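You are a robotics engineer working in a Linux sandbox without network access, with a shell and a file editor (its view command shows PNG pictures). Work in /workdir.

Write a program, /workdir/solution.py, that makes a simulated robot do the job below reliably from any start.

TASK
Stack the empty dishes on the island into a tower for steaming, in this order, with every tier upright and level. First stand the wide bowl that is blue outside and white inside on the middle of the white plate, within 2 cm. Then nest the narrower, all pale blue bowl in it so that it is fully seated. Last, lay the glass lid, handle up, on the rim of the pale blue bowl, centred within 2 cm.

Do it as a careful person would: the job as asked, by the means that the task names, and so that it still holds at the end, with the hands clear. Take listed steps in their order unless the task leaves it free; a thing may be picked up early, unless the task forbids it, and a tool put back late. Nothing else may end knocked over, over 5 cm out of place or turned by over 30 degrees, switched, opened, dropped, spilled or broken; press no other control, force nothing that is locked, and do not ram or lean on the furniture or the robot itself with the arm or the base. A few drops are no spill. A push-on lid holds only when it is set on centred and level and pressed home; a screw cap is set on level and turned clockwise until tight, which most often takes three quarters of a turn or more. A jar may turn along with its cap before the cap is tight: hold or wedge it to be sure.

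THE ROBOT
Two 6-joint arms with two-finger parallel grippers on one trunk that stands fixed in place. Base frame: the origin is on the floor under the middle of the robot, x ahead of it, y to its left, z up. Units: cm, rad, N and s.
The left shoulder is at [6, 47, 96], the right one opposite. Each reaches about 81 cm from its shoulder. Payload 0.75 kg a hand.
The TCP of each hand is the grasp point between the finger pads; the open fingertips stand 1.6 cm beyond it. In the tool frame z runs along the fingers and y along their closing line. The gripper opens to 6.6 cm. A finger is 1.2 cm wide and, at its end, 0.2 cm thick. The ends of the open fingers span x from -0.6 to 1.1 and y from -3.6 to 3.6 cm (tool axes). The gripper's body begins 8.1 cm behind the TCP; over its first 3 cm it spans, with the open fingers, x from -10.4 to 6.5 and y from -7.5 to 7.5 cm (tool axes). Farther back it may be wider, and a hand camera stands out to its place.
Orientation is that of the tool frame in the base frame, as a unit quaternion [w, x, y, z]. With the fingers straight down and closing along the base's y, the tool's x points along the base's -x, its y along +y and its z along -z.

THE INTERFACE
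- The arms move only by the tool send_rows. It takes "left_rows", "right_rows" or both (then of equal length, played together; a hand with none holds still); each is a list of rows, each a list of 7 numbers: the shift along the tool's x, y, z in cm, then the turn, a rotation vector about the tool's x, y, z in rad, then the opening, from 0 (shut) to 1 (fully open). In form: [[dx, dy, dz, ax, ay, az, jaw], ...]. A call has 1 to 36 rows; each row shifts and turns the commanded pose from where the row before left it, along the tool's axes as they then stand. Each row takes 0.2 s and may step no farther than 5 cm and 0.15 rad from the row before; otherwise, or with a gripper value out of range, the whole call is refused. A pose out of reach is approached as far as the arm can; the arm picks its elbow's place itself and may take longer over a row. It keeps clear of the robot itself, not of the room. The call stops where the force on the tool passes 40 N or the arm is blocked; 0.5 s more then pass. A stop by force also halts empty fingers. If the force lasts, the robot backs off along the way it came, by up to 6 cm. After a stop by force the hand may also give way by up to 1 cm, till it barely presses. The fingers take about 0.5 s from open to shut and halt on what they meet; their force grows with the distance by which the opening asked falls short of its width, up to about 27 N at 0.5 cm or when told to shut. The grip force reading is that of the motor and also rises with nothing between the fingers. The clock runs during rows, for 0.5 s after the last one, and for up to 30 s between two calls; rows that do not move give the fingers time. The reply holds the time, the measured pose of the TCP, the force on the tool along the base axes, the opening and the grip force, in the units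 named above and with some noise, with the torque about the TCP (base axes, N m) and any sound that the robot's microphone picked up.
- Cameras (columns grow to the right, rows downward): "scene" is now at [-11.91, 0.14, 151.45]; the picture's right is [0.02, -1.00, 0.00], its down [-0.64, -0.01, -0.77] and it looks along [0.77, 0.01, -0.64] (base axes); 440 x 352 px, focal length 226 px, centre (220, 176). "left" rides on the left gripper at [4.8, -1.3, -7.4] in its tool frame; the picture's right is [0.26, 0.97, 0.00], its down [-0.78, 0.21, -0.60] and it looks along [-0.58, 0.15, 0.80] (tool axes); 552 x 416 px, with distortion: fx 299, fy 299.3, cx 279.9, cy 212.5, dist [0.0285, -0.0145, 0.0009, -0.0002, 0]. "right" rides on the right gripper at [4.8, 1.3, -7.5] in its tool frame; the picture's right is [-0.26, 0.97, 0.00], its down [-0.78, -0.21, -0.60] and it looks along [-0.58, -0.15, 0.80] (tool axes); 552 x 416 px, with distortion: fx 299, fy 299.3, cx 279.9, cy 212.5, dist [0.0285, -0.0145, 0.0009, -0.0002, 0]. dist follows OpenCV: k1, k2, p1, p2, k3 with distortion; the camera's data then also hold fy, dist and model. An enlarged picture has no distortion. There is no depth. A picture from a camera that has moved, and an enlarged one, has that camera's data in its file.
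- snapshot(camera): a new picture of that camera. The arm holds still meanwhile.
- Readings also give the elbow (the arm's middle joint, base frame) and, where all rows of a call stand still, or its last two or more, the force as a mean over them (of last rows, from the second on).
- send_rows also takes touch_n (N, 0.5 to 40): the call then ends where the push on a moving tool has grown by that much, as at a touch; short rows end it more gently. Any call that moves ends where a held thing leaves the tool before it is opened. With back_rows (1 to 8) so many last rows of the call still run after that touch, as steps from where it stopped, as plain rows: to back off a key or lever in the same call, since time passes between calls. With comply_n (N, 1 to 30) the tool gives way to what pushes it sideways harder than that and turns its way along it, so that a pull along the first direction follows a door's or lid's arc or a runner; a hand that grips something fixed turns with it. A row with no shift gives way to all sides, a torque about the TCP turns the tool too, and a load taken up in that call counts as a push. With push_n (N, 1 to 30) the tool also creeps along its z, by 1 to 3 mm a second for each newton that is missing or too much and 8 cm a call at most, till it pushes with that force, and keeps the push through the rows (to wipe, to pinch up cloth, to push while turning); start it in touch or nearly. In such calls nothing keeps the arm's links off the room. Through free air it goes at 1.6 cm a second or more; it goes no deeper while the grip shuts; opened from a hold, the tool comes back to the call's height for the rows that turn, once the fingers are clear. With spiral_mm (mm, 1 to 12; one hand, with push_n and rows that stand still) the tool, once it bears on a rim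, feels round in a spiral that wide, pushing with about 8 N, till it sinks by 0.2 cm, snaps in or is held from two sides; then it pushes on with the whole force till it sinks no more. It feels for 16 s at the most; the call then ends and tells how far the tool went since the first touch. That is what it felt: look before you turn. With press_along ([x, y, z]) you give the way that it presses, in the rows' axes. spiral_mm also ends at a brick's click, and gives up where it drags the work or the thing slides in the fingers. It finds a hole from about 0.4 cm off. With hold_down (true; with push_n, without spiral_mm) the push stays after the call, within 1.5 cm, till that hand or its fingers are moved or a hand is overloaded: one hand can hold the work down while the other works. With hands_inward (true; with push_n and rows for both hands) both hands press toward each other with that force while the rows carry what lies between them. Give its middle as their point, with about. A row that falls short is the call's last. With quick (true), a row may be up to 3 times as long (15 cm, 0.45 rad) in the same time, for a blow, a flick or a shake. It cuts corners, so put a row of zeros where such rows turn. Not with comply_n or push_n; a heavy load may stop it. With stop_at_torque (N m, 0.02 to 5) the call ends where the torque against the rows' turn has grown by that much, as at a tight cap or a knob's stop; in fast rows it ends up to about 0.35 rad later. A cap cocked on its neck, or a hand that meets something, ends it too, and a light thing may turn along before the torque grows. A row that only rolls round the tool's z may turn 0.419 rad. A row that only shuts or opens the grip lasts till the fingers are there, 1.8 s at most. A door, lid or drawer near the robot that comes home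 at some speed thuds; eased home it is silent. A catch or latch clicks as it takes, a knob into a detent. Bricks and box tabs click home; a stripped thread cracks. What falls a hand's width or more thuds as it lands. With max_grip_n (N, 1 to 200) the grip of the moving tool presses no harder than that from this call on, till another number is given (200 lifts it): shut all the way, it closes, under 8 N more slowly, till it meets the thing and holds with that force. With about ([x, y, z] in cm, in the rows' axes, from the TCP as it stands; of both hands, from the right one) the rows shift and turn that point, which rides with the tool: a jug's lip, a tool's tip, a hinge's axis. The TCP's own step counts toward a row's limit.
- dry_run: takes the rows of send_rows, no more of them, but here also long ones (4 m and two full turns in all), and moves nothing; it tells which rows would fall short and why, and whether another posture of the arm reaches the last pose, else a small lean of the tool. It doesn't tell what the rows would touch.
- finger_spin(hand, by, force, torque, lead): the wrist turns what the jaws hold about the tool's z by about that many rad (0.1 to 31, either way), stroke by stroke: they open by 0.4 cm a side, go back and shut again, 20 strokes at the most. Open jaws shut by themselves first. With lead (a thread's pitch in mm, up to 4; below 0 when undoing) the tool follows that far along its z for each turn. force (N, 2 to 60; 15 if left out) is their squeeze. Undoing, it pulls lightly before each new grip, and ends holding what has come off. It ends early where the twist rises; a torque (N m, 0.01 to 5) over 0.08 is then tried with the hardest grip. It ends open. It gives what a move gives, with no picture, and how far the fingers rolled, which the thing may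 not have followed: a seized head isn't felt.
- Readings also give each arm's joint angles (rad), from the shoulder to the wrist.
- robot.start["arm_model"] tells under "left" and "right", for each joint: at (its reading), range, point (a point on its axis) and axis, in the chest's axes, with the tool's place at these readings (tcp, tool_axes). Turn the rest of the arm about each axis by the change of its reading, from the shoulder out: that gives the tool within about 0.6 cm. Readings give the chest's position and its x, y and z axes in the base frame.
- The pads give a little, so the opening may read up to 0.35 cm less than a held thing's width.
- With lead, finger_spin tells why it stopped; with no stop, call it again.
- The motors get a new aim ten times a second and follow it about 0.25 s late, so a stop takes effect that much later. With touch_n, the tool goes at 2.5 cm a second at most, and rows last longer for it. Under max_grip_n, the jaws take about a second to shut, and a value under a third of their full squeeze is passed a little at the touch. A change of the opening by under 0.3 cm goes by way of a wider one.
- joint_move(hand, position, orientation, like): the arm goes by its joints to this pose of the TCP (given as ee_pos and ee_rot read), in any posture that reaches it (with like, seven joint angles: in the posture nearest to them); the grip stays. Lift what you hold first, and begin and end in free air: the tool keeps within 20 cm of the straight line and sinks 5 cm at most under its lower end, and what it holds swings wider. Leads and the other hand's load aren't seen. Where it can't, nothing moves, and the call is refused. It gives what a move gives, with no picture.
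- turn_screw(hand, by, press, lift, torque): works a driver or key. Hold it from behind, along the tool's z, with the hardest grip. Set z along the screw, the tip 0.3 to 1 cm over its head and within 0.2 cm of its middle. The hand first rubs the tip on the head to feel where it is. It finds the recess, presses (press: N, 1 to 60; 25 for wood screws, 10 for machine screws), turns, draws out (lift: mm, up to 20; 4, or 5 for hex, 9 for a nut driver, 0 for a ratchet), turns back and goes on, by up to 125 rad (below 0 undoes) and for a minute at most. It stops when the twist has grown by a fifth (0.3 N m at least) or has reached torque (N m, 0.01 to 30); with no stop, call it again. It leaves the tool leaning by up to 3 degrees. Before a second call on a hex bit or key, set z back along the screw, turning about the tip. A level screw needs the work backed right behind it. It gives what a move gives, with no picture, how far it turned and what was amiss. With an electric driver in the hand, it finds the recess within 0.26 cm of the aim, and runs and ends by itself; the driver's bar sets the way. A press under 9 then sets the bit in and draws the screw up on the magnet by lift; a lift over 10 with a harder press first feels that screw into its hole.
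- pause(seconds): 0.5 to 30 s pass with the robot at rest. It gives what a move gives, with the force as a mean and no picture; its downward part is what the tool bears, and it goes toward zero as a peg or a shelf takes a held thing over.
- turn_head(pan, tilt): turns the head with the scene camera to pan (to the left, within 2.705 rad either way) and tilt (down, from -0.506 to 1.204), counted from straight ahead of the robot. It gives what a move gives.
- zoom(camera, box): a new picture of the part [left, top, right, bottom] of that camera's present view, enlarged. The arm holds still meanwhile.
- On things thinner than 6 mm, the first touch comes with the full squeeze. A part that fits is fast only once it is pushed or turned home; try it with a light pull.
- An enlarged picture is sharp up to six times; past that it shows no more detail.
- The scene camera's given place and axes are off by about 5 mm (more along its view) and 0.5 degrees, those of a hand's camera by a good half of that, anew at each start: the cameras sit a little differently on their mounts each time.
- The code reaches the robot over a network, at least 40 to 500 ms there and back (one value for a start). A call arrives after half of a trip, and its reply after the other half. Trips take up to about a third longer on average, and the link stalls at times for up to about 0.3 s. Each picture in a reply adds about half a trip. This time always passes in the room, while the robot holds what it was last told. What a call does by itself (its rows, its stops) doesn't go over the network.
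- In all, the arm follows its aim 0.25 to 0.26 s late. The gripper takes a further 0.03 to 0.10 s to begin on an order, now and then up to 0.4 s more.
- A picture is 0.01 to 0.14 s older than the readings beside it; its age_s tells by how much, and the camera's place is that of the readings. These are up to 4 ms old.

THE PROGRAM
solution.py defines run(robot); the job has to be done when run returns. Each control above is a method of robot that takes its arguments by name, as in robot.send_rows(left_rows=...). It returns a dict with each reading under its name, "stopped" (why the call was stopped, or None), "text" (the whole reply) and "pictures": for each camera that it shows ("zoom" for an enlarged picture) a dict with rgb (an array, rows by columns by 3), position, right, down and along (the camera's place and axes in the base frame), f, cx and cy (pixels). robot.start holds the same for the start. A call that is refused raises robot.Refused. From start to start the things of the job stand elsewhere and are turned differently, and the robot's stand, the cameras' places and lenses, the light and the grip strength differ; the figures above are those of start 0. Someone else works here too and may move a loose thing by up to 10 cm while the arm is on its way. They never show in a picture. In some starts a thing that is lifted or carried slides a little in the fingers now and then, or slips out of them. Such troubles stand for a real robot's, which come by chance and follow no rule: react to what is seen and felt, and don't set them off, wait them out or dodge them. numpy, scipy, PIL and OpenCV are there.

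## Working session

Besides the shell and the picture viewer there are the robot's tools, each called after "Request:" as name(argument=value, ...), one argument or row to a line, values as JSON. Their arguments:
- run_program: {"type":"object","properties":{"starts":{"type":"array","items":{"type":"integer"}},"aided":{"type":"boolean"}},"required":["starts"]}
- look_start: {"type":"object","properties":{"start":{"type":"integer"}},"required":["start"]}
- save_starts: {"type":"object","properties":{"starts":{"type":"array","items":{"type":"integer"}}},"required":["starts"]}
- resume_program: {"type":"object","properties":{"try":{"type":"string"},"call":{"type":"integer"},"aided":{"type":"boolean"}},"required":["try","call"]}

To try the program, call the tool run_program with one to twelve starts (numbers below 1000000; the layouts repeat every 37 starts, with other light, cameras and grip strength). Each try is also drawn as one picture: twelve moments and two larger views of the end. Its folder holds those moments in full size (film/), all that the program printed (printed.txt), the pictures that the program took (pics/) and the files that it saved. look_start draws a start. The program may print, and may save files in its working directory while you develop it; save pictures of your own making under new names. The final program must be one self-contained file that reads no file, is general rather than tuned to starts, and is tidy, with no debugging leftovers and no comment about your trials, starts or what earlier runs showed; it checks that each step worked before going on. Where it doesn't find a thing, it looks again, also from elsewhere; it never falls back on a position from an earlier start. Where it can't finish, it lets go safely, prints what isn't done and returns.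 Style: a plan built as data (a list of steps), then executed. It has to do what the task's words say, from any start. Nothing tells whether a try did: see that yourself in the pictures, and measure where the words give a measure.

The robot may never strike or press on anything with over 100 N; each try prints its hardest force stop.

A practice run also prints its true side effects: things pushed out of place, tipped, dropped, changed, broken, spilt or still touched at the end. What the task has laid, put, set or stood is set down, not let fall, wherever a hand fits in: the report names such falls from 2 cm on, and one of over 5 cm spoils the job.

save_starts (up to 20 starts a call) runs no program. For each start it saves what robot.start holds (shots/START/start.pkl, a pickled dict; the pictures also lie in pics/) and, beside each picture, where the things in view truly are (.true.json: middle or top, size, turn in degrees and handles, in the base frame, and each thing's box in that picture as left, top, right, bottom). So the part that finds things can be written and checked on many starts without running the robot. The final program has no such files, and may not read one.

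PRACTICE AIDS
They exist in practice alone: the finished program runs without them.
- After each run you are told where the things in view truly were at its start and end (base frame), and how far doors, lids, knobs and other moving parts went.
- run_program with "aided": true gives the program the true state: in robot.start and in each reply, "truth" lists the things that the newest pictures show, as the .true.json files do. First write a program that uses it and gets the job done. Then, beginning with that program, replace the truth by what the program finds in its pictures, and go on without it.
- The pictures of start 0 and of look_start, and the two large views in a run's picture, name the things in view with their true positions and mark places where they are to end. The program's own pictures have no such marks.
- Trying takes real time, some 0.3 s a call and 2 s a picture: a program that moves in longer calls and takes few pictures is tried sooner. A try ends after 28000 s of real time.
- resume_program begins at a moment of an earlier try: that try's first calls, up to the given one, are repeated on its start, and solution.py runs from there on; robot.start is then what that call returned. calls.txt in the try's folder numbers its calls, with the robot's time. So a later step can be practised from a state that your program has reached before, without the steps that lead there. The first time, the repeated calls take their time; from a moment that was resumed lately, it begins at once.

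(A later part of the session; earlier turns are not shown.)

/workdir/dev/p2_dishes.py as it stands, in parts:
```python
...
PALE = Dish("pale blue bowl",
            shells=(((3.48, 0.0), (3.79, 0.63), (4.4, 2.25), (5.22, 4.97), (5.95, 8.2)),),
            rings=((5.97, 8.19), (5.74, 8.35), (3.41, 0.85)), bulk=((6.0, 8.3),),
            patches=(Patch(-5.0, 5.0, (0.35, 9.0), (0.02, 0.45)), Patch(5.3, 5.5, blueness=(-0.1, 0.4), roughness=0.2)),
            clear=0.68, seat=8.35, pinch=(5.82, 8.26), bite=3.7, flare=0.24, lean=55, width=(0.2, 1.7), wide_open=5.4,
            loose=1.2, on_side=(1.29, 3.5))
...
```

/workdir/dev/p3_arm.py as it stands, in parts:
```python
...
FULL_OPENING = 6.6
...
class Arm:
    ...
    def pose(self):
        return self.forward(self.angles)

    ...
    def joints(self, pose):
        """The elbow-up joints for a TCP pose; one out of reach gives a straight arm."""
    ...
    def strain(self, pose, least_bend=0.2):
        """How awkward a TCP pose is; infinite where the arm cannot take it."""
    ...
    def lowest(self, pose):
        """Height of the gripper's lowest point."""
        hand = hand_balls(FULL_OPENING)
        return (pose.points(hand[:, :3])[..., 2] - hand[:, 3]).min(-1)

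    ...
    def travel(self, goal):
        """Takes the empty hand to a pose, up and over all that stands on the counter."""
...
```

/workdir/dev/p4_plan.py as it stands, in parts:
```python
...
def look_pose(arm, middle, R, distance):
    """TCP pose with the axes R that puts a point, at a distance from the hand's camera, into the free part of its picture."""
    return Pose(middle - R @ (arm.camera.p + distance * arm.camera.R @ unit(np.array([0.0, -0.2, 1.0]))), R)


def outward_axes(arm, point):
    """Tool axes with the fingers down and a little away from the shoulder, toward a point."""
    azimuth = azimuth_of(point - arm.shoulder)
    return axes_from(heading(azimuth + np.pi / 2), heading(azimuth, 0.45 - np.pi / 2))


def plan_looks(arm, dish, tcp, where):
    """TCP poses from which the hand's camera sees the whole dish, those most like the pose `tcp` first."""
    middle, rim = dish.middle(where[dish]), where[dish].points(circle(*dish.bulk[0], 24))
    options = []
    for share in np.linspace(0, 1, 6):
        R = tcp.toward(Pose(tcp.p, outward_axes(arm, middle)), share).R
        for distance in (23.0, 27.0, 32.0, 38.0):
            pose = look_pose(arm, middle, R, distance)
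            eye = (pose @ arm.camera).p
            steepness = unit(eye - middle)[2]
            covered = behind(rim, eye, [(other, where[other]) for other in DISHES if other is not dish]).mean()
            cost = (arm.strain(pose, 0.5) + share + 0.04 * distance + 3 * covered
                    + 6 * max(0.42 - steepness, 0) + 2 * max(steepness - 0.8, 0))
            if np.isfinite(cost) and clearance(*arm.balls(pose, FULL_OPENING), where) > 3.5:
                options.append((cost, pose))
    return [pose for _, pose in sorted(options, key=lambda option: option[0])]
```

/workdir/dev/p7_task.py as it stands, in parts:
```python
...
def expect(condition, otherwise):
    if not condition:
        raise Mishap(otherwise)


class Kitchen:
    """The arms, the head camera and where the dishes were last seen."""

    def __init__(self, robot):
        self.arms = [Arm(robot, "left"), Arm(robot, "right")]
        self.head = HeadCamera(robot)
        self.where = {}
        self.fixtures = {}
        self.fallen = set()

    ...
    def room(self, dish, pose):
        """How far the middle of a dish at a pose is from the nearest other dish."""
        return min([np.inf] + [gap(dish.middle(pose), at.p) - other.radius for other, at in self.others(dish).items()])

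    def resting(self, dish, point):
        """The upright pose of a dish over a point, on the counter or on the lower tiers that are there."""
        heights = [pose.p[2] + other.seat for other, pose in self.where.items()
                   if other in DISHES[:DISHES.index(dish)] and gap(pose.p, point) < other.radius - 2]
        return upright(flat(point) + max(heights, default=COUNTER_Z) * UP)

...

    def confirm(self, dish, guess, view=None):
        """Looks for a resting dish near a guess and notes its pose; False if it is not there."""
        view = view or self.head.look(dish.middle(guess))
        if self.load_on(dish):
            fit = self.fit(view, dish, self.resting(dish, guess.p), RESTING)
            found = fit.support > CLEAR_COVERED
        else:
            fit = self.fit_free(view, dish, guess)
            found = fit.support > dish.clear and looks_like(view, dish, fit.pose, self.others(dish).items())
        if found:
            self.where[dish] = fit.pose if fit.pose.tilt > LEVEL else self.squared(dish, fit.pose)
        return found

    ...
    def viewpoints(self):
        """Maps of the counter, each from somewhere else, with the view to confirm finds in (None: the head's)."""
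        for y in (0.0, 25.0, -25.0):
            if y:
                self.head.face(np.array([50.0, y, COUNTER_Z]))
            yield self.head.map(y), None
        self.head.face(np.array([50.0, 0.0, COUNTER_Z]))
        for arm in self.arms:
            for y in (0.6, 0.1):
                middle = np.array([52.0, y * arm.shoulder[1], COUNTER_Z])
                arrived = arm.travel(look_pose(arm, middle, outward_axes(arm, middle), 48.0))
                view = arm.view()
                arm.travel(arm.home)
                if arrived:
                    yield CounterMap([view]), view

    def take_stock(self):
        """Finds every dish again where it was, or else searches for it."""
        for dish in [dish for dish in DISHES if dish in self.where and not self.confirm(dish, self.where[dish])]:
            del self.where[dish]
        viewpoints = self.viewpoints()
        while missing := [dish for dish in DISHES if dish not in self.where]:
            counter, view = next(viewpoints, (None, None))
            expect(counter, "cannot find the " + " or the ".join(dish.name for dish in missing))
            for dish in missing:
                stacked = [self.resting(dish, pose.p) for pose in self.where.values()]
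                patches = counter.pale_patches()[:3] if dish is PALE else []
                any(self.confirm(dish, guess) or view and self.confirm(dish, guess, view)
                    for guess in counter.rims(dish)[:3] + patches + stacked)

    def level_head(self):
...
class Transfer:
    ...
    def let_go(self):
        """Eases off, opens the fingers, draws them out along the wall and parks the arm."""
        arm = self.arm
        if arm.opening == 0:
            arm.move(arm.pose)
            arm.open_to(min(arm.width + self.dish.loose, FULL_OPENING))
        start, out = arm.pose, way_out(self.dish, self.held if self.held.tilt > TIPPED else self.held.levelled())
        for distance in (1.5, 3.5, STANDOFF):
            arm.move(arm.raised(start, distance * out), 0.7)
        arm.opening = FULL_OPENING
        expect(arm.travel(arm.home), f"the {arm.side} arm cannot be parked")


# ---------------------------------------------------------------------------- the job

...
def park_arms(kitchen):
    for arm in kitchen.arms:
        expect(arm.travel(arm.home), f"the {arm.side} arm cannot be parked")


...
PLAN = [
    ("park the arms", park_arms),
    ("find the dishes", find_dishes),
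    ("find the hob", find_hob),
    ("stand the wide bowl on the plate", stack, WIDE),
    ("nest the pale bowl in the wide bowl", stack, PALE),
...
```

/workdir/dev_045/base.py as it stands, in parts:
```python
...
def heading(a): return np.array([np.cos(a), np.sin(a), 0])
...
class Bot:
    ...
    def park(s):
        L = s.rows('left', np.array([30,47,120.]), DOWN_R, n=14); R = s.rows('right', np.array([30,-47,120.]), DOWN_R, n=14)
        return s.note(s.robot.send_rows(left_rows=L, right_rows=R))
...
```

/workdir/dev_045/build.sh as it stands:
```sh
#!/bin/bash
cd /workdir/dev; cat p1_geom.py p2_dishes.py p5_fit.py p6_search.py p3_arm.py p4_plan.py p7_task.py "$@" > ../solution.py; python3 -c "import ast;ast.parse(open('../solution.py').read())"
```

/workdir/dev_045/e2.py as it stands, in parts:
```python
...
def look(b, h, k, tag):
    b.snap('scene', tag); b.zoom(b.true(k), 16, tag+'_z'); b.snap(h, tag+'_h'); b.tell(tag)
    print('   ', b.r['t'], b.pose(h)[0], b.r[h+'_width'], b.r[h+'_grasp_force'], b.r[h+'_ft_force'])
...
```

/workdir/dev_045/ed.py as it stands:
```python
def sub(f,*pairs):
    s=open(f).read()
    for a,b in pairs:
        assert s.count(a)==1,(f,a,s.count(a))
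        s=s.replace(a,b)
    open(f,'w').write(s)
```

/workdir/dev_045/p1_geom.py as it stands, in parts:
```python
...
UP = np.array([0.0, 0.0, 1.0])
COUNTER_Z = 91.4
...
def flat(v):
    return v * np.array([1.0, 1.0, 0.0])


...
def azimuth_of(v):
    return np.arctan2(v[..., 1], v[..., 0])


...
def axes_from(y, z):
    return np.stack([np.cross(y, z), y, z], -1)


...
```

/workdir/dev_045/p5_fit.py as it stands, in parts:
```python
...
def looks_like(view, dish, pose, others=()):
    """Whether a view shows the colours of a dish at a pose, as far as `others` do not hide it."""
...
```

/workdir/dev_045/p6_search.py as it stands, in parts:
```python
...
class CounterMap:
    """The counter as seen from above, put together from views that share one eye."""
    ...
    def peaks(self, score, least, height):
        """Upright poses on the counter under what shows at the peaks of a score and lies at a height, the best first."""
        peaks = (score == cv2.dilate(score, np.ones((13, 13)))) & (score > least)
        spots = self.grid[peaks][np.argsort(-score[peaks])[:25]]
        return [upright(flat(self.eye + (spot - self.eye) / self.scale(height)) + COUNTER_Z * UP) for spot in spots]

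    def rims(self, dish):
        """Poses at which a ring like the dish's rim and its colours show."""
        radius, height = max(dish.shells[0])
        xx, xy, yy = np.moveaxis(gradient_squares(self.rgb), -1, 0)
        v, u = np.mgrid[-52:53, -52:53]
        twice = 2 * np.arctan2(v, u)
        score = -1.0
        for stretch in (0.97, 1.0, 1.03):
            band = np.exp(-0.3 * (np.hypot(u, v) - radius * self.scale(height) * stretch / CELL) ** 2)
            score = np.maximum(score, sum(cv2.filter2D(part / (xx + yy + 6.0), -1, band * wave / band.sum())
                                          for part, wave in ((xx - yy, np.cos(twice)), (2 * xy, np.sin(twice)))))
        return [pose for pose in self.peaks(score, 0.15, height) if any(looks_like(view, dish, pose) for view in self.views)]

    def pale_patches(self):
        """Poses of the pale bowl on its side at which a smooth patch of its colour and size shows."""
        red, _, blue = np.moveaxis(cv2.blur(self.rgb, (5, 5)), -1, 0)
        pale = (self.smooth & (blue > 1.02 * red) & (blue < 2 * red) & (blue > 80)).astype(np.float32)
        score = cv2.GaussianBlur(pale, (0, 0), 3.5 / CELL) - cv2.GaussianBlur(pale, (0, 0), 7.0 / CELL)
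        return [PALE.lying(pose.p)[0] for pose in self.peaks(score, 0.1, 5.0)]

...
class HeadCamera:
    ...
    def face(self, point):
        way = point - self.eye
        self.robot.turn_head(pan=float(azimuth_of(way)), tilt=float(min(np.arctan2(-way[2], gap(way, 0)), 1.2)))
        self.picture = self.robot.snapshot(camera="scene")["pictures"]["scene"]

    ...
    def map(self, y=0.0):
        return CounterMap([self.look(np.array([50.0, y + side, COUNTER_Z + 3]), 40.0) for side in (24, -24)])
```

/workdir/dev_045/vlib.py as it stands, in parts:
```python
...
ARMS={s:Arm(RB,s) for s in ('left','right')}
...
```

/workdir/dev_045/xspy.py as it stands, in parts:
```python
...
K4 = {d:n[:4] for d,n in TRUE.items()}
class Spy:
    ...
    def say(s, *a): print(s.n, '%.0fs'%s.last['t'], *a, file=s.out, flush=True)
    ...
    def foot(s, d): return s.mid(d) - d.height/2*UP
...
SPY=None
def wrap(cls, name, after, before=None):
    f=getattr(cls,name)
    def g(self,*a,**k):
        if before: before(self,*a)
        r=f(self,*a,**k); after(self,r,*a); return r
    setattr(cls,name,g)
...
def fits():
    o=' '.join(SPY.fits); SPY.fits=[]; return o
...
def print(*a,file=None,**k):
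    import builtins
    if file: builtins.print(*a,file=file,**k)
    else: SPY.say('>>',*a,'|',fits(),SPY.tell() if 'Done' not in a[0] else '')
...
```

View /workdir/pics/z.png

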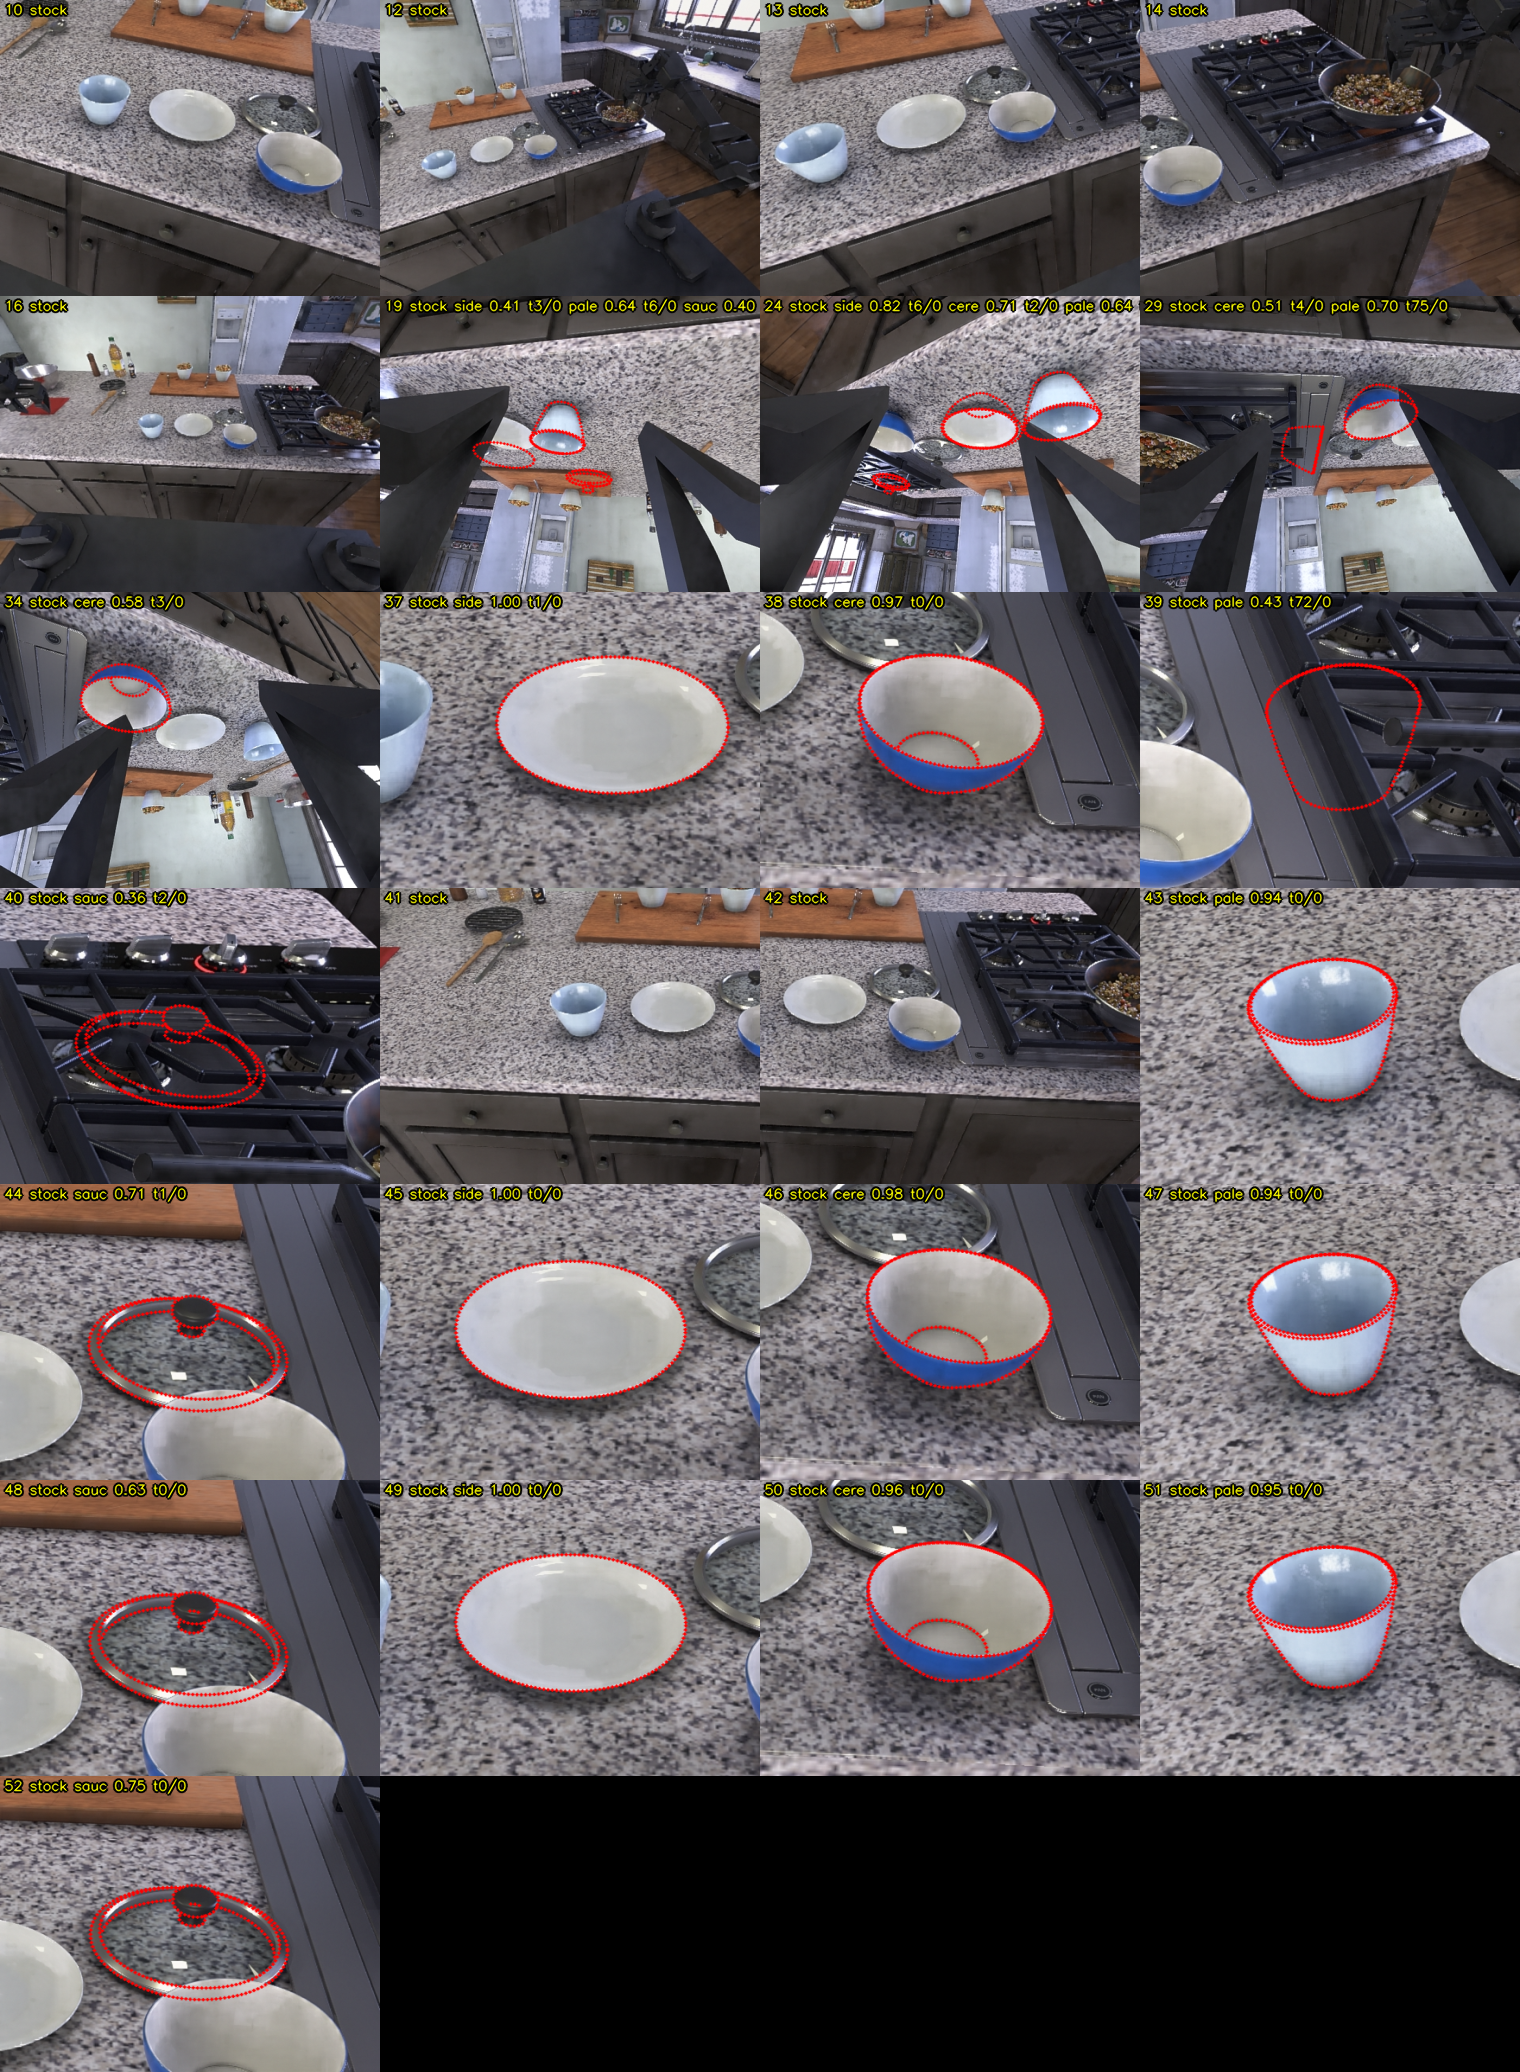

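```bash
cd /workdir/dev; PYTHONPATH=. python3 - <<'E'
from ed import sub
sub('p4_plan.py',
('''def outward_axes(arm, point):
    """Tool axes with the fingers down and a little away from the shoulder, toward a point."""
    azimuth = azimuth_of(point - arm.shoulder)
    return axes_from(heading(azimuth + np.pi / 2), heading(azimuth, 0.45 - np.pi / 2))
''','''def outward_axes(arm, point, slant):
    """Tool axes with the fingers down, but for a slant away from the shoulder toward a point."""
    azimuth = azimuth_of(point - arm.shoulder)
    return axes_from(heading(azimuth + np.pi / 2), heading(azimuth, slant - np.pi / 2))
'''),
("outward_axes(arm, middle))","outward_axes(arm, middle, 0.45))"))
sub('p7_task.py',
('''    def confirm(self, dish, guess, view=None):''','''    def confirm(self, dish, guess):'''),
('''        view = view or self.head.look(dish.middle(guess))
''','''        view = self.head.look(dish.middle(guess))
'''),
('''        """Maps of the counter, each from somewhere else, with the view to confirm finds in (None: the head's)."""
        for y in (0.0, 25.0, -25.0):
            if y:
                self.head.face(np.array([50.0, y, COUNTER_Z]))
            yield self.head.map(y), None
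        self.head.face(np.array([50.0, 0.0, COUNTER_Z]))
        for arm in self.arms:
            for y in (0.6, 0.1):
                middle = np.array([52.0, y * arm.shoulder[1], COUNTER_Z])
                arrived = arm.travel(look_pose(arm, middle, outward_axes(arm, middle), 48.0))
                view = arm.view()
                arm.travel(arm.home)
                if arrived:
                    yield CounterMap([view]), view
''','''        """Maps of the counter: from the head as it is and turned to the sides, then from the hands held over it."""
        yield self.head.map()
        for y in (25.0, -25.0, 0.0):
            self.head.face(np.array([50.0, y, COUNTER_Z]))
            yield self.head.map(y)
        for y in (0.6, 0.15):
            for arm in self.arms:
                middle = np.array([52.0, y * arm.shoulder[1], COUNTER_Z])
                arm.travel(look_pose(arm, middle, outward_axes(arm, middle, 0.1), 42.0))
                view = arm.view()
                park(arm)
                yield CounterMap([view])
'''),
('''            counter, view = next(viewpoints, (None, None))
''','''            counter = next(viewpoints, None)
'''),
('''                any(self.confirm(dish, guess) or view and self.confirm(dish, guess, view)
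                    for guess in counter.rims(dish)[:3] + patches + stacked)
''','''                for guess in counter.rims(dish)[:3] + patches + stacked:
                    if self.confirm(dish, guess):
                        break
'''),
('''class Kitchen:
''','''def park(arm):
    arm.opening = FULL_OPENING
    expect(arm.travel(arm.home), f"the {arm.side} arm cannot be parked")


class Kitchen:
'''),
('''        arm.opening = FULL_OPENING
        expect(arm.travel(arm.home), f"the {arm.side} arm cannot be parked")


# ---''','''        park(arm)


# ---'''),
('''    for arm in kitchen.arms:
        expect(arm.travel(arm.home), f"the {arm.side} arm cannot be parked")
''','''    for arm in kitchen.arms:
        park(arm)
'''))
E
python3 - <<'E'
from vlib import *
for y in (0.6,0.15):
    for arm in ARMS.values():
        m=np.array([52.0,y*arm.shoulder[1],COUNTER_Z]); p=look_pose(arm,m,outward_axes(arm,m,0.1),42.)
        print(arm.side,y,p.p,arm.joints(p),arm.strain(p),arm.lowest(p))
E
cat > xblind.py <<'E'


import itertools
_vp = Kitchen.viewpoints
Kitchen.viewpoints = lambda k: itertools.islice(_vp(k), 4, None)
wrap(Kitchen,'confirm',lambda k,ok,d,g: SPY.say('CONFIRM',K4[d],ok,(g.p-SPY.foot(d)).round(1),ok and (k.where[d].p-SPY.foot(d)).round(1),fits()[:30]))
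PLAN[:] = [PLAN[0], ("blind", lambda k: k.take_stock())]
E
./build.sh xspy.py xblind.py
```

```text
left 0.6 [ 36.27  31.07 120.36] [-0.49  1.38 -0.89  0.01  1.96 -0.1 ] 0.007393432502608125 118.7489991652776
right 0.6 [ 36.38 -31.12 120.41] [ 0.49  1.38 -0.88 -0.01  1.97  0.09] 0.008988636731248667 118.7994153962089
left 0.15 [ 38.02  14.82 120.36] [-0.79  0.79 -0.    0.01  2.27 -0.07] inf 118.7489991652776
right 0.15 [ 38.15 -14.83 120.41] [ 0.79  0.79 -0.   -0.01  2.27  0.07] inf 118.7994153962089
```

Request:
run_program(
  starts=[340,350,359,347],
  aided=true,
)

```text
start 340: the program ran to its end; ended at 69 s after 71 calls; force stops 13, the hardest at 40 N; side effects: none; picture: runs/049_start340/film.png
truly, at the start (base frame, cm): cereal bowl middle [32.2, -19.4, 94.8], turned -81.0 degrees; side plate middle [43.2, 5.0, 92.4], turned -90.0 degrees; pale blue serving bowl middle [36.2, 25.0, 95.6], turned -90.0 degrees; spare bowl top [32.2, -19.4, 92.2], turned -81.0 degrees; saucepan lid middle [60.8, -18.1, 94.3], turned 107.0 degrees; vent key middle [33.1, -45.2, 92.0], slid to -0.0 (shut 0.0, open 0.2)
truly, at the end (base frame, cm): cereal bowl middle [32.2, -19.4, 94.8], turned -81.0 degrees; side plate middle [43.2, 5.0, 92.4], turned -90.0 degrees; pale blue serving bowl middle [36.2, 25.0, 95.6], turned -90.0 degrees; spare bowl top [32.2, -19.4, 92.2], turned -81.0 degrees; saucepan lid middle [60.8, -18.1, 94.3], turned 107.0 degrees; near burner grate middle [46.8, -72.1, 94.1], turned -90.0 degrees; skillet middle [43.3, -72.4, 100.5], turned 100.0 degrees; wooden spoon middle [65.2, 62.0, 92.2], turned -5.0 degrees; serving spoon middle [65.2, 55.0, 92.5], turned -10.0 degrees
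truly, parts that move: vent key slides from 0 (shut) to 2 (open) mm: -0 at the start, -0 to -0 on the way, -0 at the end; island spoon drawer slides from 0 (shut) to 360 (open) mm: 0 at the start, 0 to 0 on the way, 0 at the end

start 350: the program ran to its end; ended at 59 s after 61 calls; force stops 0; side effects: none; picture: runs/049_start350/film.png
truly, at the start (base frame, cm): cereal bowl middle [31.2, -44.5, 94.8], turned -98.0 degrees; side plate middle [44.3, -15.0, 92.4], turned -90.0 degrees; pale blue serving bowl middle [37.3, 5.0, 95.6], turned -90.0 degrees; spare bowl top [31.2, -44.5, 92.2], turned -98.0 degrees; saucepan lid middle [65.3, -37.5, 94.3], turned 171.0 degrees; vent key middle [33.1, -65.2, 92.0], slid to -0.0 (shut 0.0, open 0.2)
truly, at the end (base frame, cm): cereal bowl middle [31.2, -44.5, 94.8], turned -98.0 degrees; side plate middle [44.3, -15.0, 92.4], turned -90.0 degrees; pale blue serving bowl middle [37.3, 5.0, 95.6], turned -90.0 degrees; spare bowl top [31.2, -44.5, 92.2], turned -98.0 degrees; saucepan lid middle [65.3, -37.5, 94.3], turned 171.0 degrees; napkin middle [66.1, 59.0, 91.6], its own corners [[55.3, 68.4, 91.5], [55.3, 67.8, 91.6], [56.0, 68.0, 91.7], [56.3, 68.3, 91.8]], 26% lying open; wooden spoon middle [66.3, 42.0, 92.2], turned -5.0 degrees
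truly, parts that move: vent key slides from 0 (shut) to 2 (open) mm: -0 at the start, -0 to -0 on the way, -0 at the end; island utensil drawer slides from 0 (shut) to 360 (open) mm: 0 at the start, 0 to 0 on the way, 0 at the end

start 359: the program ran to its end; ended at 52 s after 61 calls; force stops 0; side effects: none; picture: runs/049_start359/film.png
truly, at the start (base frame, cm): cereal bowl middle [52.5, -18.2, 94.8], turned 66.0 degrees; side plate middle [65.0, 2.9, 92.4], turned -90.0 degrees; pale blue serving bowl middle [58.0, 22.9, 95.6], turned -90.0 degrees; spare bowl top [52.5, -18.2, 92.2], turned 66.0 degrees; saucepan lid middle [74.0, -17.1, 94.3], turned -90.0 degrees; skillet middle [58.3, -57.4, 100.5], turned 100.0 degrees; near burner grate middle [61.8, -57.1, 94.1], turned -90.0 degrees
truly, at the end (base frame, cm): cereal bowl middle [52.5, -18.2, 94.8], turned 66.0 degrees; side plate middle [65.0, 2.9, 92.4], turned -90.0 degrees; pale blue serving bowl middle [58.0, 22.9, 95.6], turned -90.0 degrees; spare bowl top [52.5, -18.2, 92.2], turned 66.0 degrees; saucepan lid middle [74.0, -17.1, 94.3], turned -90.0 degrees; skillet middle [58.3, -57.4, 100.5], turned 100.0 degrees; near burner grate middle [61.8, -57.1, 94.1], turned -90.0 degrees
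truly, parts that move: vent key slides from 0 (shut) to 2 (open) mm: -0 at the start, -0 to -0 on the way, -0 at the end

start 347: the program ran to its end; ended at 63 s after 65 calls; force stops 0; side effects: none; picture: runs/049_start347/film.png
truly, at the start (base frame, cm): cereal bowl middle [36.3, -2.2, 94.8], turned -58.0 degrees; side plate middle [50.0, 20.4, 92.4], turned -90.0 degrees; pale blue serving bowl middle [43.0, 40.4, 95.6], turned -90.0 degrees; spare bowl top [36.3, -2.2, 92.2], turned -58.0 degrees; saucepan lid middle [57.6, -0.6, 94.3], turned -88.0 degrees; skillet middle [43.3, -42.4, 100.5], turned 100.0 degrees; near burner grate middle [46.8, -42.1, 94.1], turned -90.0 degrees
truly, at the end (base frame, cm): cereal bowl middle [36.3, -2.2, 94.8], turned -58.0 degrees; side plate middle [50.0, 20.4, 92.4], turned -90.0 degrees; pale blue serving bowl middle [43.0, 40.4, 95.6], turned -90.0 degrees; spare bowl top [36.3, -2.2, 92.2], turned -58.0 degrees; saucepan lid middle [57.6, -0.6, 94.3], turned -88.0 degrees; skillet middle [43.3, -42.4, 100.5], turned 100.0 degrees; near burner grate middle [46.8, -42.1, 94.1], turned -90.0 degrees
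truly, parts that move: vent key slides from 0 (shut) to 2 (open) mm: -0 at the start, -0 to -0 on the way, -0 at the end; island spoon drawer slides from 0 (shut) to 360 (open) mm: 0 at the start, 0 to 0 on the way, 0 at the end
```

```bash
cd /workdir/dev; for d in ../runs/049*; do echo == $d; grep -v STOP $d/log.txt | grep -v 'False' | cut -c1-150 | head -9; done; python3 - <<'E'
from vlib import *
arm=ARMS['left']
for r,sl,D in ((50,.1,42),(52,.2,42),(54,.2,42),(55,.25,42),(56,.3,42),(54,.2,38),(57,.3,40)):
    m=flat(arm.shoulder)+r*heading(-.8)+COUNTER_Z*UP; p=look_pose(arm,m,outward_axes(arm,m,sl),D)
    print(r,sl,D,m,p.p,arm.joints(p),arm.strain(p),arm.lowest(p))
E
```

```text
== ../runs/049_start340
4 8s >> Done: park the arms |  
24 20s CONFIRM side True [1.6 1.1 0. ] [0.4 0.5 0. ] S1.00/143
26 20s CONFIRM pale True [ 2.3 -0.2 -0. ] [ 0.2  0.4 -0. ] P0.93/319
39 30s CONFIRM sauc True [-1.8 -0.7  0. ] [0.6 0.5 0. ] L0.80/282
61 60s TEXT ['right hand out of reach, approached as far as the arm can: row 11 (row 11: joint 5 at its end (1 is at the shoulder); short by 1.0 cm an
65 64s TEXT ['right hand out of reach, approached as far as the arm can: row 1 (row 1: joint 5 at its end (1 is at the shoulder); short by 0.7 cm and 
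71 67s >> Stopped: cannot find the wide blue and white bowl. Not done: blind. |  side[43.2  5.  91.4]t0 cere[ 32.2 -19.4  91.4]t0 pale[36.2  25.   91.
71 67s END side[43.2  5.  91.4]t0 cere[ 32.2 -19.4  91.4]t0 pale[36.2  25.   91.45]t0 sauc[ 60.8 -18.1  91.4]t0
== ../runs/049_start347
4 6s >> Done: park the arms |  
24 20s CONFIRM side True [-2.4  0.4  0. ] [ 1.1 -0.7  0. ] S0.93/130
26 20s CONFIRM pale True [-1.8 -0.1 -0. ] [ 0.7 -0.3 -0. ] P0.83/288
45 40s TEXT ['left hand out of reach, approached as far as the arm can: row 1 (row 1: joint 5 at its end (1 is at the shoulder); short by 0.6 cm and 0
48 43s TEXT ['left hand out of reach, approached as far as the arm can: row 1 (row 1: joint 5 at its end (1 is at the shoulder); short by 2.0 cm and 0
54 48s CONFIRM sauc True [-3.   1.8  0. ] [ 1.4 -1.2  0. ] L0.72/289
56 54s TEXT ['right hand out of reach, approached as far as the arm can: row 2 (row 2: joint 5 at its end (1 is at the shoulder); short by 0.6 cm and 
57 55s TEXT ['right hand out of reach, approached as far as the arm can: row 2 (row 2: joint 5 at its end (1 is at the shoulder); short by 0.7 cm and 
59 57s TEXT ['right hand out of reach, approached as far as the arm can: row 1 (row 1: joint 5 at its end (1 is at the shoulder); short by 0.3 cm and 
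== ../runs/049_start350
4 5s >> Done: park the arms |  
26 20s CONFIRM pale True [1.4 3.2 3.5] [ 1.3  0.2 -0. ] P0.82/311
36 30s CONFIRM side True [-2.2 -1.5  0. ] [ 1.5 -0.   0. ] S0.94/141
39 30s CONFIRM sauc True [-3.6 -1.3  0. ] [ 2.1 -0.5  0. ] L0.77/261
40 35s TEXT ['left hand out of reach, approached as far as the arm can: row 10 (row 10: joint 5 at its end (1 is at the shoulder); short by 1.0 cm and
43 38s TEXT ['left hand out of reach, approached as far as the arm can: row 2 (row 2: joint 5 at its end (1 is at the shoulder); short by 0.4 cm and 0
44 39s TEXT ['left hand out of reach, approached as far as the arm can: row 1 (row 1: joint 5 at its end (1 is at the shoulder); short by 0.6 cm and 0
52 50s TEXT ['right hand out of reach, approached as far as the arm can: row 1 (row 1: joint 5 at its end (1 is at the shoulder); short by 0.4 cm and 
55 53s TEXT ['right hand out of reach, approached as far as the arm can: row 1 (row 1: joint 5 at its end (1 is at the shoulder); short by 1.8 cm and 
== ../runs/049_start359
4 6s >> Done: park the arms |  
24 17s CONFIRM side True [-2.  2.  0.] [-1.2  0.1  0. ] S1.00/138
26 17s CONFIRM pale True [-1.8  1.3 -0. ] [-1.2  0.  -0. ] P0.91/278
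39 27s CONFIRM sauc True [-3.6 -1.   0. ] [-1.4  0.1  0. ] L0.64/283
40 31s TEXT ['left hand out of reach, approached as far as the arm can: row 10 (row 10: joint 5 at its end (1 is at the shoulder); short by 1.0 cm and
44 35s TEXT ['left hand out of reach, approached as far as the arm can: row 1 (row 1: joint 5 at its end (1 is at the shoulder); short by 1.0 cm and 0
52 44s TEXT ['right hand out of reach, approached as far as the arm can: row 1 (row 1: joint 5 at its end (1 is at the shoulder); short by 0.5 cm and 
55 47s TEXT ['right hand out of reach, approached as far as the arm can: row 1 (row 1: joint 5 at its end (1 is at the shoulder); short by 1.4 cm and 
61 51s >> Stopped: cannot find the wide blue and white bowl. Not done: blind. |  side[65.   2.9 91.4]t0 cere[ 52.5 -18.2  91.4]t0 pale[58.   22.9  91.
50 0.1 42 [40.83 11.14 91.4 ] [ 27.56  20.07 120.36] [-0.9   1.37 -0.87  0.01  1.97 -0.1 ] 0.01164292672813657 118.7489991652776
52 0.2 42 [42.22  9.71 91.4 ] [ 26.99  20.65 118.66] [-0.91  1.5  -1.1   0.02  1.77 -0.1 ] 0.0074648925303316795 117.03719568530325
54 0.2 42 [43.61  8.27 91.4 ] [ 28.38  19.22 118.66] [-0.9   1.43 -1.02  0.02  1.78 -0.1 ] 0.0069909314943430115 117.03719568530325
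55 0.25 42 [44.31  7.56 91.4 ] [ 28.15  19.46 117.7 ] [-0.91  1.49 -1.13  0.03  1.68 -0.1 ] 0.007808234312239249 116.08181293501615
56 0.3 42 [45.01  6.84 91.4 ] [ 27.95  19.67 116.68] [-0.91  1.55 -1.24  0.03  1.58 -0.11] 0.008726826119996502 115.06323881890516
54 0.2 38 [43.61  8.27 91.4 ] [ 30.33  17.85 115.44] [-0.88  1.39 -1.09  0.02  1.67 -0.08] 0.005707336080818093 113.82428692035188
57 0.3 40 [45.7   6.12 91.4 ] [ 29.72  18.16 115.2 ] [-0.9   1.49 -1.23  0.03  1.53 -0.09] 0.007618678757396998 113.58168170954573
```

```bash
cd /workdir/dev; PYTHONPATH=. python3 - <<'E'
from ed import sub
sub('p7_task.py',
('''        for y in (0.6, 0.15):
            for arm in self.arms:
                middle = np.array([52.0, y * arm.shoulder[1], COUNTER_Z])
                arm.travel(look_pose(arm, middle, outward_axes(arm, middle, 0.1), 42.0))
''','''        for inward in (0.35, 0.8):
            for arm in self.arms:
                middle = flat(arm.shoulder) + 55 * heading(-inward * np.sign(arm.shoulder[1])) + COUNTER_Z * UP
                arm.travel(look_pose(arm, middle, outward_axes(arm, middle, 0.25), 42.0))
'''),
('''                stacked = [self.resting(dish, pose.p) for pose in self.where.values()]
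                patches = counter.pale_patches()[:3] if dish is PALE else []
                for guess in counter.rims(dish)[:3] + patches + stacked:
''','''                for guess in self.guesses(counter, dish):
'''),
('''    def take_stock(self):
''','''    def guesses(self, counter, dish):
        """Poses that a map of the counter suggests for a dish, the likeliest first."""
        rims = counter.rims(dish)
        coloured = [pose for pose in rims if any(looks_like(view, dish, pose) for view in counter.views)]
        lying = counter.pale_patches() if dish is PALE else []
        stacked = [self.resting(dish, pose.p) for pose in self.where.values()]
        return coloured[:3] + lying[:3] + stacked + [pose for pose in rims if self.room(dish, pose) > 0][:2]

    def take_stock(self):
'''))
sub('p6_search.py',
('''"""Poses at which a ring like the dish's rim and its colours show."""''','''"""Poses at which a ring like the dish's rim shows."""'''),
("        return [pose for pose in self.peaks(score, 0.15, height) if any(looks_like(view, dish, pose) for view in self.views)]","        return self.peaks(score, 0.15, height)"))
E
./build.sh xspy.py xblind.py
```

```text
(no output)
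```

Request:
run_program(
  starts=[340,350,359,347],
  aided=true,
)

```text
start 340: the program ran to its end; ended at 57 s after 67 calls; force stops 0; side effects: none; picture: runs/050_start340/film.png
truly, at the start (base frame, cm): cereal bowl middle [32.2, -19.4, 94.8], turned -81.0 degrees; side plate middle [43.2, 5.0, 92.4], turned -90.0 degrees; pale blue serving bowl middle [36.2, 25.0, 95.6], turned -90.0 degrees; spare bowl top [32.2, -19.4, 92.2], turned -81.0 degrees; saucepan lid middle [60.8, -18.1, 94.3], turned 107.0 degrees; vent key middle [33.1, -45.2, 92.0], slid to -0.0 (shut 0.0, open 0.2)
truly, at the end (base frame, cm): cereal bowl middle [32.2, -19.4, 94.8], turned -81.0 degrees; side plate middle [43.2, 5.0, 92.4], turned -90.0 degrees; pale blue serving bowl middle [36.2, 25.0, 95.6], turned -90.0 degrees; spare bowl top [32.2, -19.4, 92.2], turned -81.0 degrees; saucepan lid middle [60.8, -18.1, 94.3], turned 107.0 degrees; near burner grate middle [46.8, -72.1, 94.1], turned -90.0 degrees; skillet middle [43.3, -72.4, 100.5], turned 100.0 degrees; wooden spoon middle [65.2, 62.0, 92.2], turned -5.0 degrees; serving spoon middle [65.2, 55.0, 92.5], turned -10.0 degrees
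truly, parts that move: vent key slides from 0 (shut) to 2 (open) mm: -0 at the start, -0 to -0 on the way, -0 at the end; island utensil drawer slides from 0 (shut) to 360 (open) mm: 0 at the start, 0 to 0 on the way, 0 at the end

start 350: the program ran to its end; ended at 73 s after 72 calls; force stops 0; side effects: none; picture: runs/050_start350/film.png
truly, at the start (base frame, cm): cereal bowl middle [31.2, -44.5, 94.8], turned -98.0 degrees; side plate middle [44.3, -15.0, 92.4], turned -90.0 degrees; pale blue serving bowl middle [37.3, 5.0, 95.6], turned -90.0 degrees; spare bowl top [31.2, -44.5, 92.2], turned -98.0 degrees; saucepan lid middle [65.3, -37.5, 94.3], turned 171.0 degrees; vent key middle [33.1, -65.2, 92.0], slid to -0.0 (shut 0.0, open 0.2)
truly, at the end (base frame, cm): cereal bowl middle [31.2, -44.5, 94.8], turned -98.0 degrees; side plate middle [44.3, -15.0, 92.4], turned -90.0 degrees; pale blue serving bowl middle [37.3, 5.0, 95.6], turned -90.0 degrees; spare bowl top [31.2, -44.5, 92.2], turned -98.0 degrees; saucepan lid middle [65.3, -37.5, 94.3], turned 171.0 degrees; napkin middle [66.1, 59.0, 91.6], its own corners [[55.3, 68.4, 91.5], [55.3, 67.8, 91.6], [56.0, 68.0, 91.7], [56.3, 68.3, 91.8]], 26% lying open; wooden spoon middle [66.3, 42.0, 92.2], turned -5.0 degrees
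truly, parts that move: vent key slides from 0 (shut) to 2 (open) mm: -0 at the start, -0 to -0 on the way, -0 at the end; island spoon drawer slides from 0 (shut) to 360 (open) mm: 0 at the start, 0 to 0 on the way, 0 at the end

start 359: the program ran to its end; ended at 36 s after 55 calls; force stops 0; side effects: none; picture: runs/050_start359/film.png
truly, at the start (base frame, cm): cereal bowl middle [52.5, -18.2, 94.8], turned 66.0 degrees; side plate middle [65.0, 2.9, 92.4], turned -90.0 degrees; pale blue serving bowl middle [58.0, 22.9, 95.6], turned -90.0 degrees; spare bowl top [52.5, -18.2, 92.2], turned 66.0 degrees; saucepan lid middle [74.0, -17.1, 94.3], turned -90.0 degrees; skillet middle [58.3, -57.4, 100.5], turned 100.0 degrees; near burner grate middle [61.8, -57.1, 94.1], turned -90.0 degrees
truly, at the end (base frame, cm): cereal bowl middle [52.5, -18.2, 94.8], turned 66.0 degrees; side plate middle [65.0, 2.9, 92.4], turned -90.0 degrees; pale blue serving bowl middle [58.0, 22.9, 95.6], turned -90.0 degrees; spare bowl top [52.5, -18.2, 92.2], turned 66.0 degrees; saucepan lid middle [74.0, -17.1, 94.3], turned -90.0 degrees; skillet middle [58.3, -57.4, 100.5], turned 100.0 degrees; near burner grate middle [61.8, -57.1, 94.1], turned -90.0 degrees
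truly, parts that move: vent key slides from 0 (shut) to 2 (open) mm: -0 at the start, -0 to -0 on the way, -0 at the end

start 347: the program ran to its end; ended at 51 s after 57 calls; force stops 0; side effects: none; picture: runs/050_start347/film.png
truly, at the start (base frame, cm): cereal bowl middle [36.3, -2.2, 94.8], turned -58.0 degrees; side plate middle [50.0, 20.4, 92.4], turned -90.0 degrees; pale blue serving bowl middle [43.0, 40.4, 95.6], turned -90.0 degrees; spare bowl top [36.3, -2.2, 92.2], turned -58.0 degrees; saucepan lid middle [57.6, -0.6, 94.3], turned -88.0 degrees; skillet middle [43.3, -42.4, 100.5], turned 100.0 degrees; near burner grate middle [46.8, -42.1, 94.1], turned -90.0 degrees
truly, at the end (base frame, cm): cereal bowl middle [36.3, -2.2, 94.8], turned -58.0 degrees; side plate middle [50.0, 20.4, 92.4], turned -90.0 degrees; pale blue serving bowl middle [43.0, 40.4, 95.6], turned -90.0 degrees; spare bowl top [36.3, -2.2, 92.2], turned -58.0 degrees; saucepan lid middle [57.6, -0.6, 94.3], turned -88.0 degrees; skillet middle [43.3, -42.4, 100.5], turned 100.0 degrees; near burner grate middle [46.8, -42.1, 94.1], turned -90.0 degrees
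truly, parts that move: vent key slides from 0 (shut) to 2 (open) mm: -0 at the start, -0 to -0 on the way, -0 at the end
```

```bash
cd /workdir/dev; for d in ../runs/050*; do echo == $d; grep -v 'False' $d/log.txt | cut -c1-150 | grep -v END| head -9; done; echo 'highest false supports:'; grep -h 'False' ../runs/050*/log.txt | awk '{for(i=1;i<=NF;i++) if($i ~ /^[SCPL]0\.[5-9]/) {print; break}}' | cut -c1-120 | head
```

```text
== ../runs/050_start340
4 8s >> Done: park the arms |  
24 20s CONFIRM side True [4.1 3.2 0. ] [0.4 0.5 0. ] S1.00/143
30 20s CONFIRM pale True [5.4 3.3 3.5] [ 0.2  0.4 -0. ] P0.15/285 P0.27/257 P0.19/165 
47 36s CONFIRM sauc True [-1.9 -0.8  0. ] [0.6 0.5 0. ] L0.80/283
67 55s >> Stopped: cannot find the wide blue and white bowl. Not done: blind. |  side[43.2  5.  91.4]t0 cere[ 32.2 -19.4  91.4]t0 pale[36.2  25.   91.
== ../runs/050_start347
4 6s >> Done: park the arms |  
24 20s CONFIRM side True [-2.   0.3  0. ] [ 1.1 -0.7  0. ] S1.00/131
28 20s CONFIRM pale True [0.8 5.  3.5] [ 0.8 -0.3 -0. ] P0.87/288
31 20s CONFIRM sauc True [-5.   2.3  0. ] [ 0.2 -1.2  0. ] L0.14/285 L0.79/289
57 51s CONFIRM cere True [0.3 1.3 0. ] [ 0.7 -1.2  0. ] C0.89/277
57 51s STOCK side[ 1.1 -0.7  0. ] t0/0 pale[ 0.8 -0.3 -0. ] t0/0 sauc[ 0.2 -1.2  0. ] t0/0 cere[ 0.7 -1.2  0. ] t0/0 | 
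57 51s >> Done: blind |  
== ../runs/050_start350
4 5s >> Done: park the arms |  
42 36s CONFIRM side True [-2.2 -1.5  0. ] [ 1.5 -0.   0. ] S0.89/141
52 36s CONFIRM sauc True [-3.7 -1.3  0. ] [ 2.1 -0.5  0. ] L0.77/261
62 59s CONFIRM pale True [-0.7  0.4 -0. ] [ 1.3  0.2 -0. ] P0.81/306
72 70s >> Stopped: cannot find the wide blue and white bowl. Not done: blind. |  side[ 44.3 -15.   91.4]t0 cere[ 31.2 -44.5  91.4]t0 pale[37.3   5.   
== ../runs/050_start359
4 6s >> Done: park the arms |  
29 17s CONFIRM pale True [-1.7  1.  -0. ] [-1.3  0.  -0. ] P0.92/278
48 26s CONFIRM cere True [-1.6 -0.5  0. ] [-1.1  0.1  0. ] C0.97/254
49 26s CONFIRM sauc True [-3.7 -0.8  0. ] [-1.4  0.1  0. ] L0.74/245
55 35s CONFIRM side True [-3.3  3.1  0. ] [-1.2  0.1  0. ] S1.00/138
55 35s STOCK pale[-1.3  0.  -0. ] t0/0 cere[-1.1  0.1  0. ] t0/0 sauc[-1.4  0.1  0. ] t0/0 side[-1.2  0.1  0. ] t0/0 | 
55 35s >> Done: blind |  
highest false supports:
55 46s CONFIRM cere False [29.2  1.8  0. ] False C0.31/188 C0.66/227
65 55s CONFIRM cere False [29.2  1.8  0. ] False C0.30/193 C0.65/227
39 31s CONFIRM cere False [21.5  0.4  0. ] False C0.68/225
49 41s CONFIRM cere False [21.5  0.4  0. ] False C0.68/225
25 20s CONFIRM side False [44.1 59.6  0. ] False S0.69/86
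27 20s CONFIRM cere False [47.8 86.   0. ] False C0.61/166
35 20s CONFIRM sauc False [24.4 80.9  0. ] False L0.68/208
49 36s CONFIRM pale False [  8.5 -20.    0.6] False P0.33/262 P0.61/148 P0.39/171 
59 59s CONFIRM cere False [36.2  6.5  0. ] False C0.32/187 C0.60/197
69 70s CONFIRM cere False [36.2  6.5  0. ] False C0.27/193 C0.62/197
```

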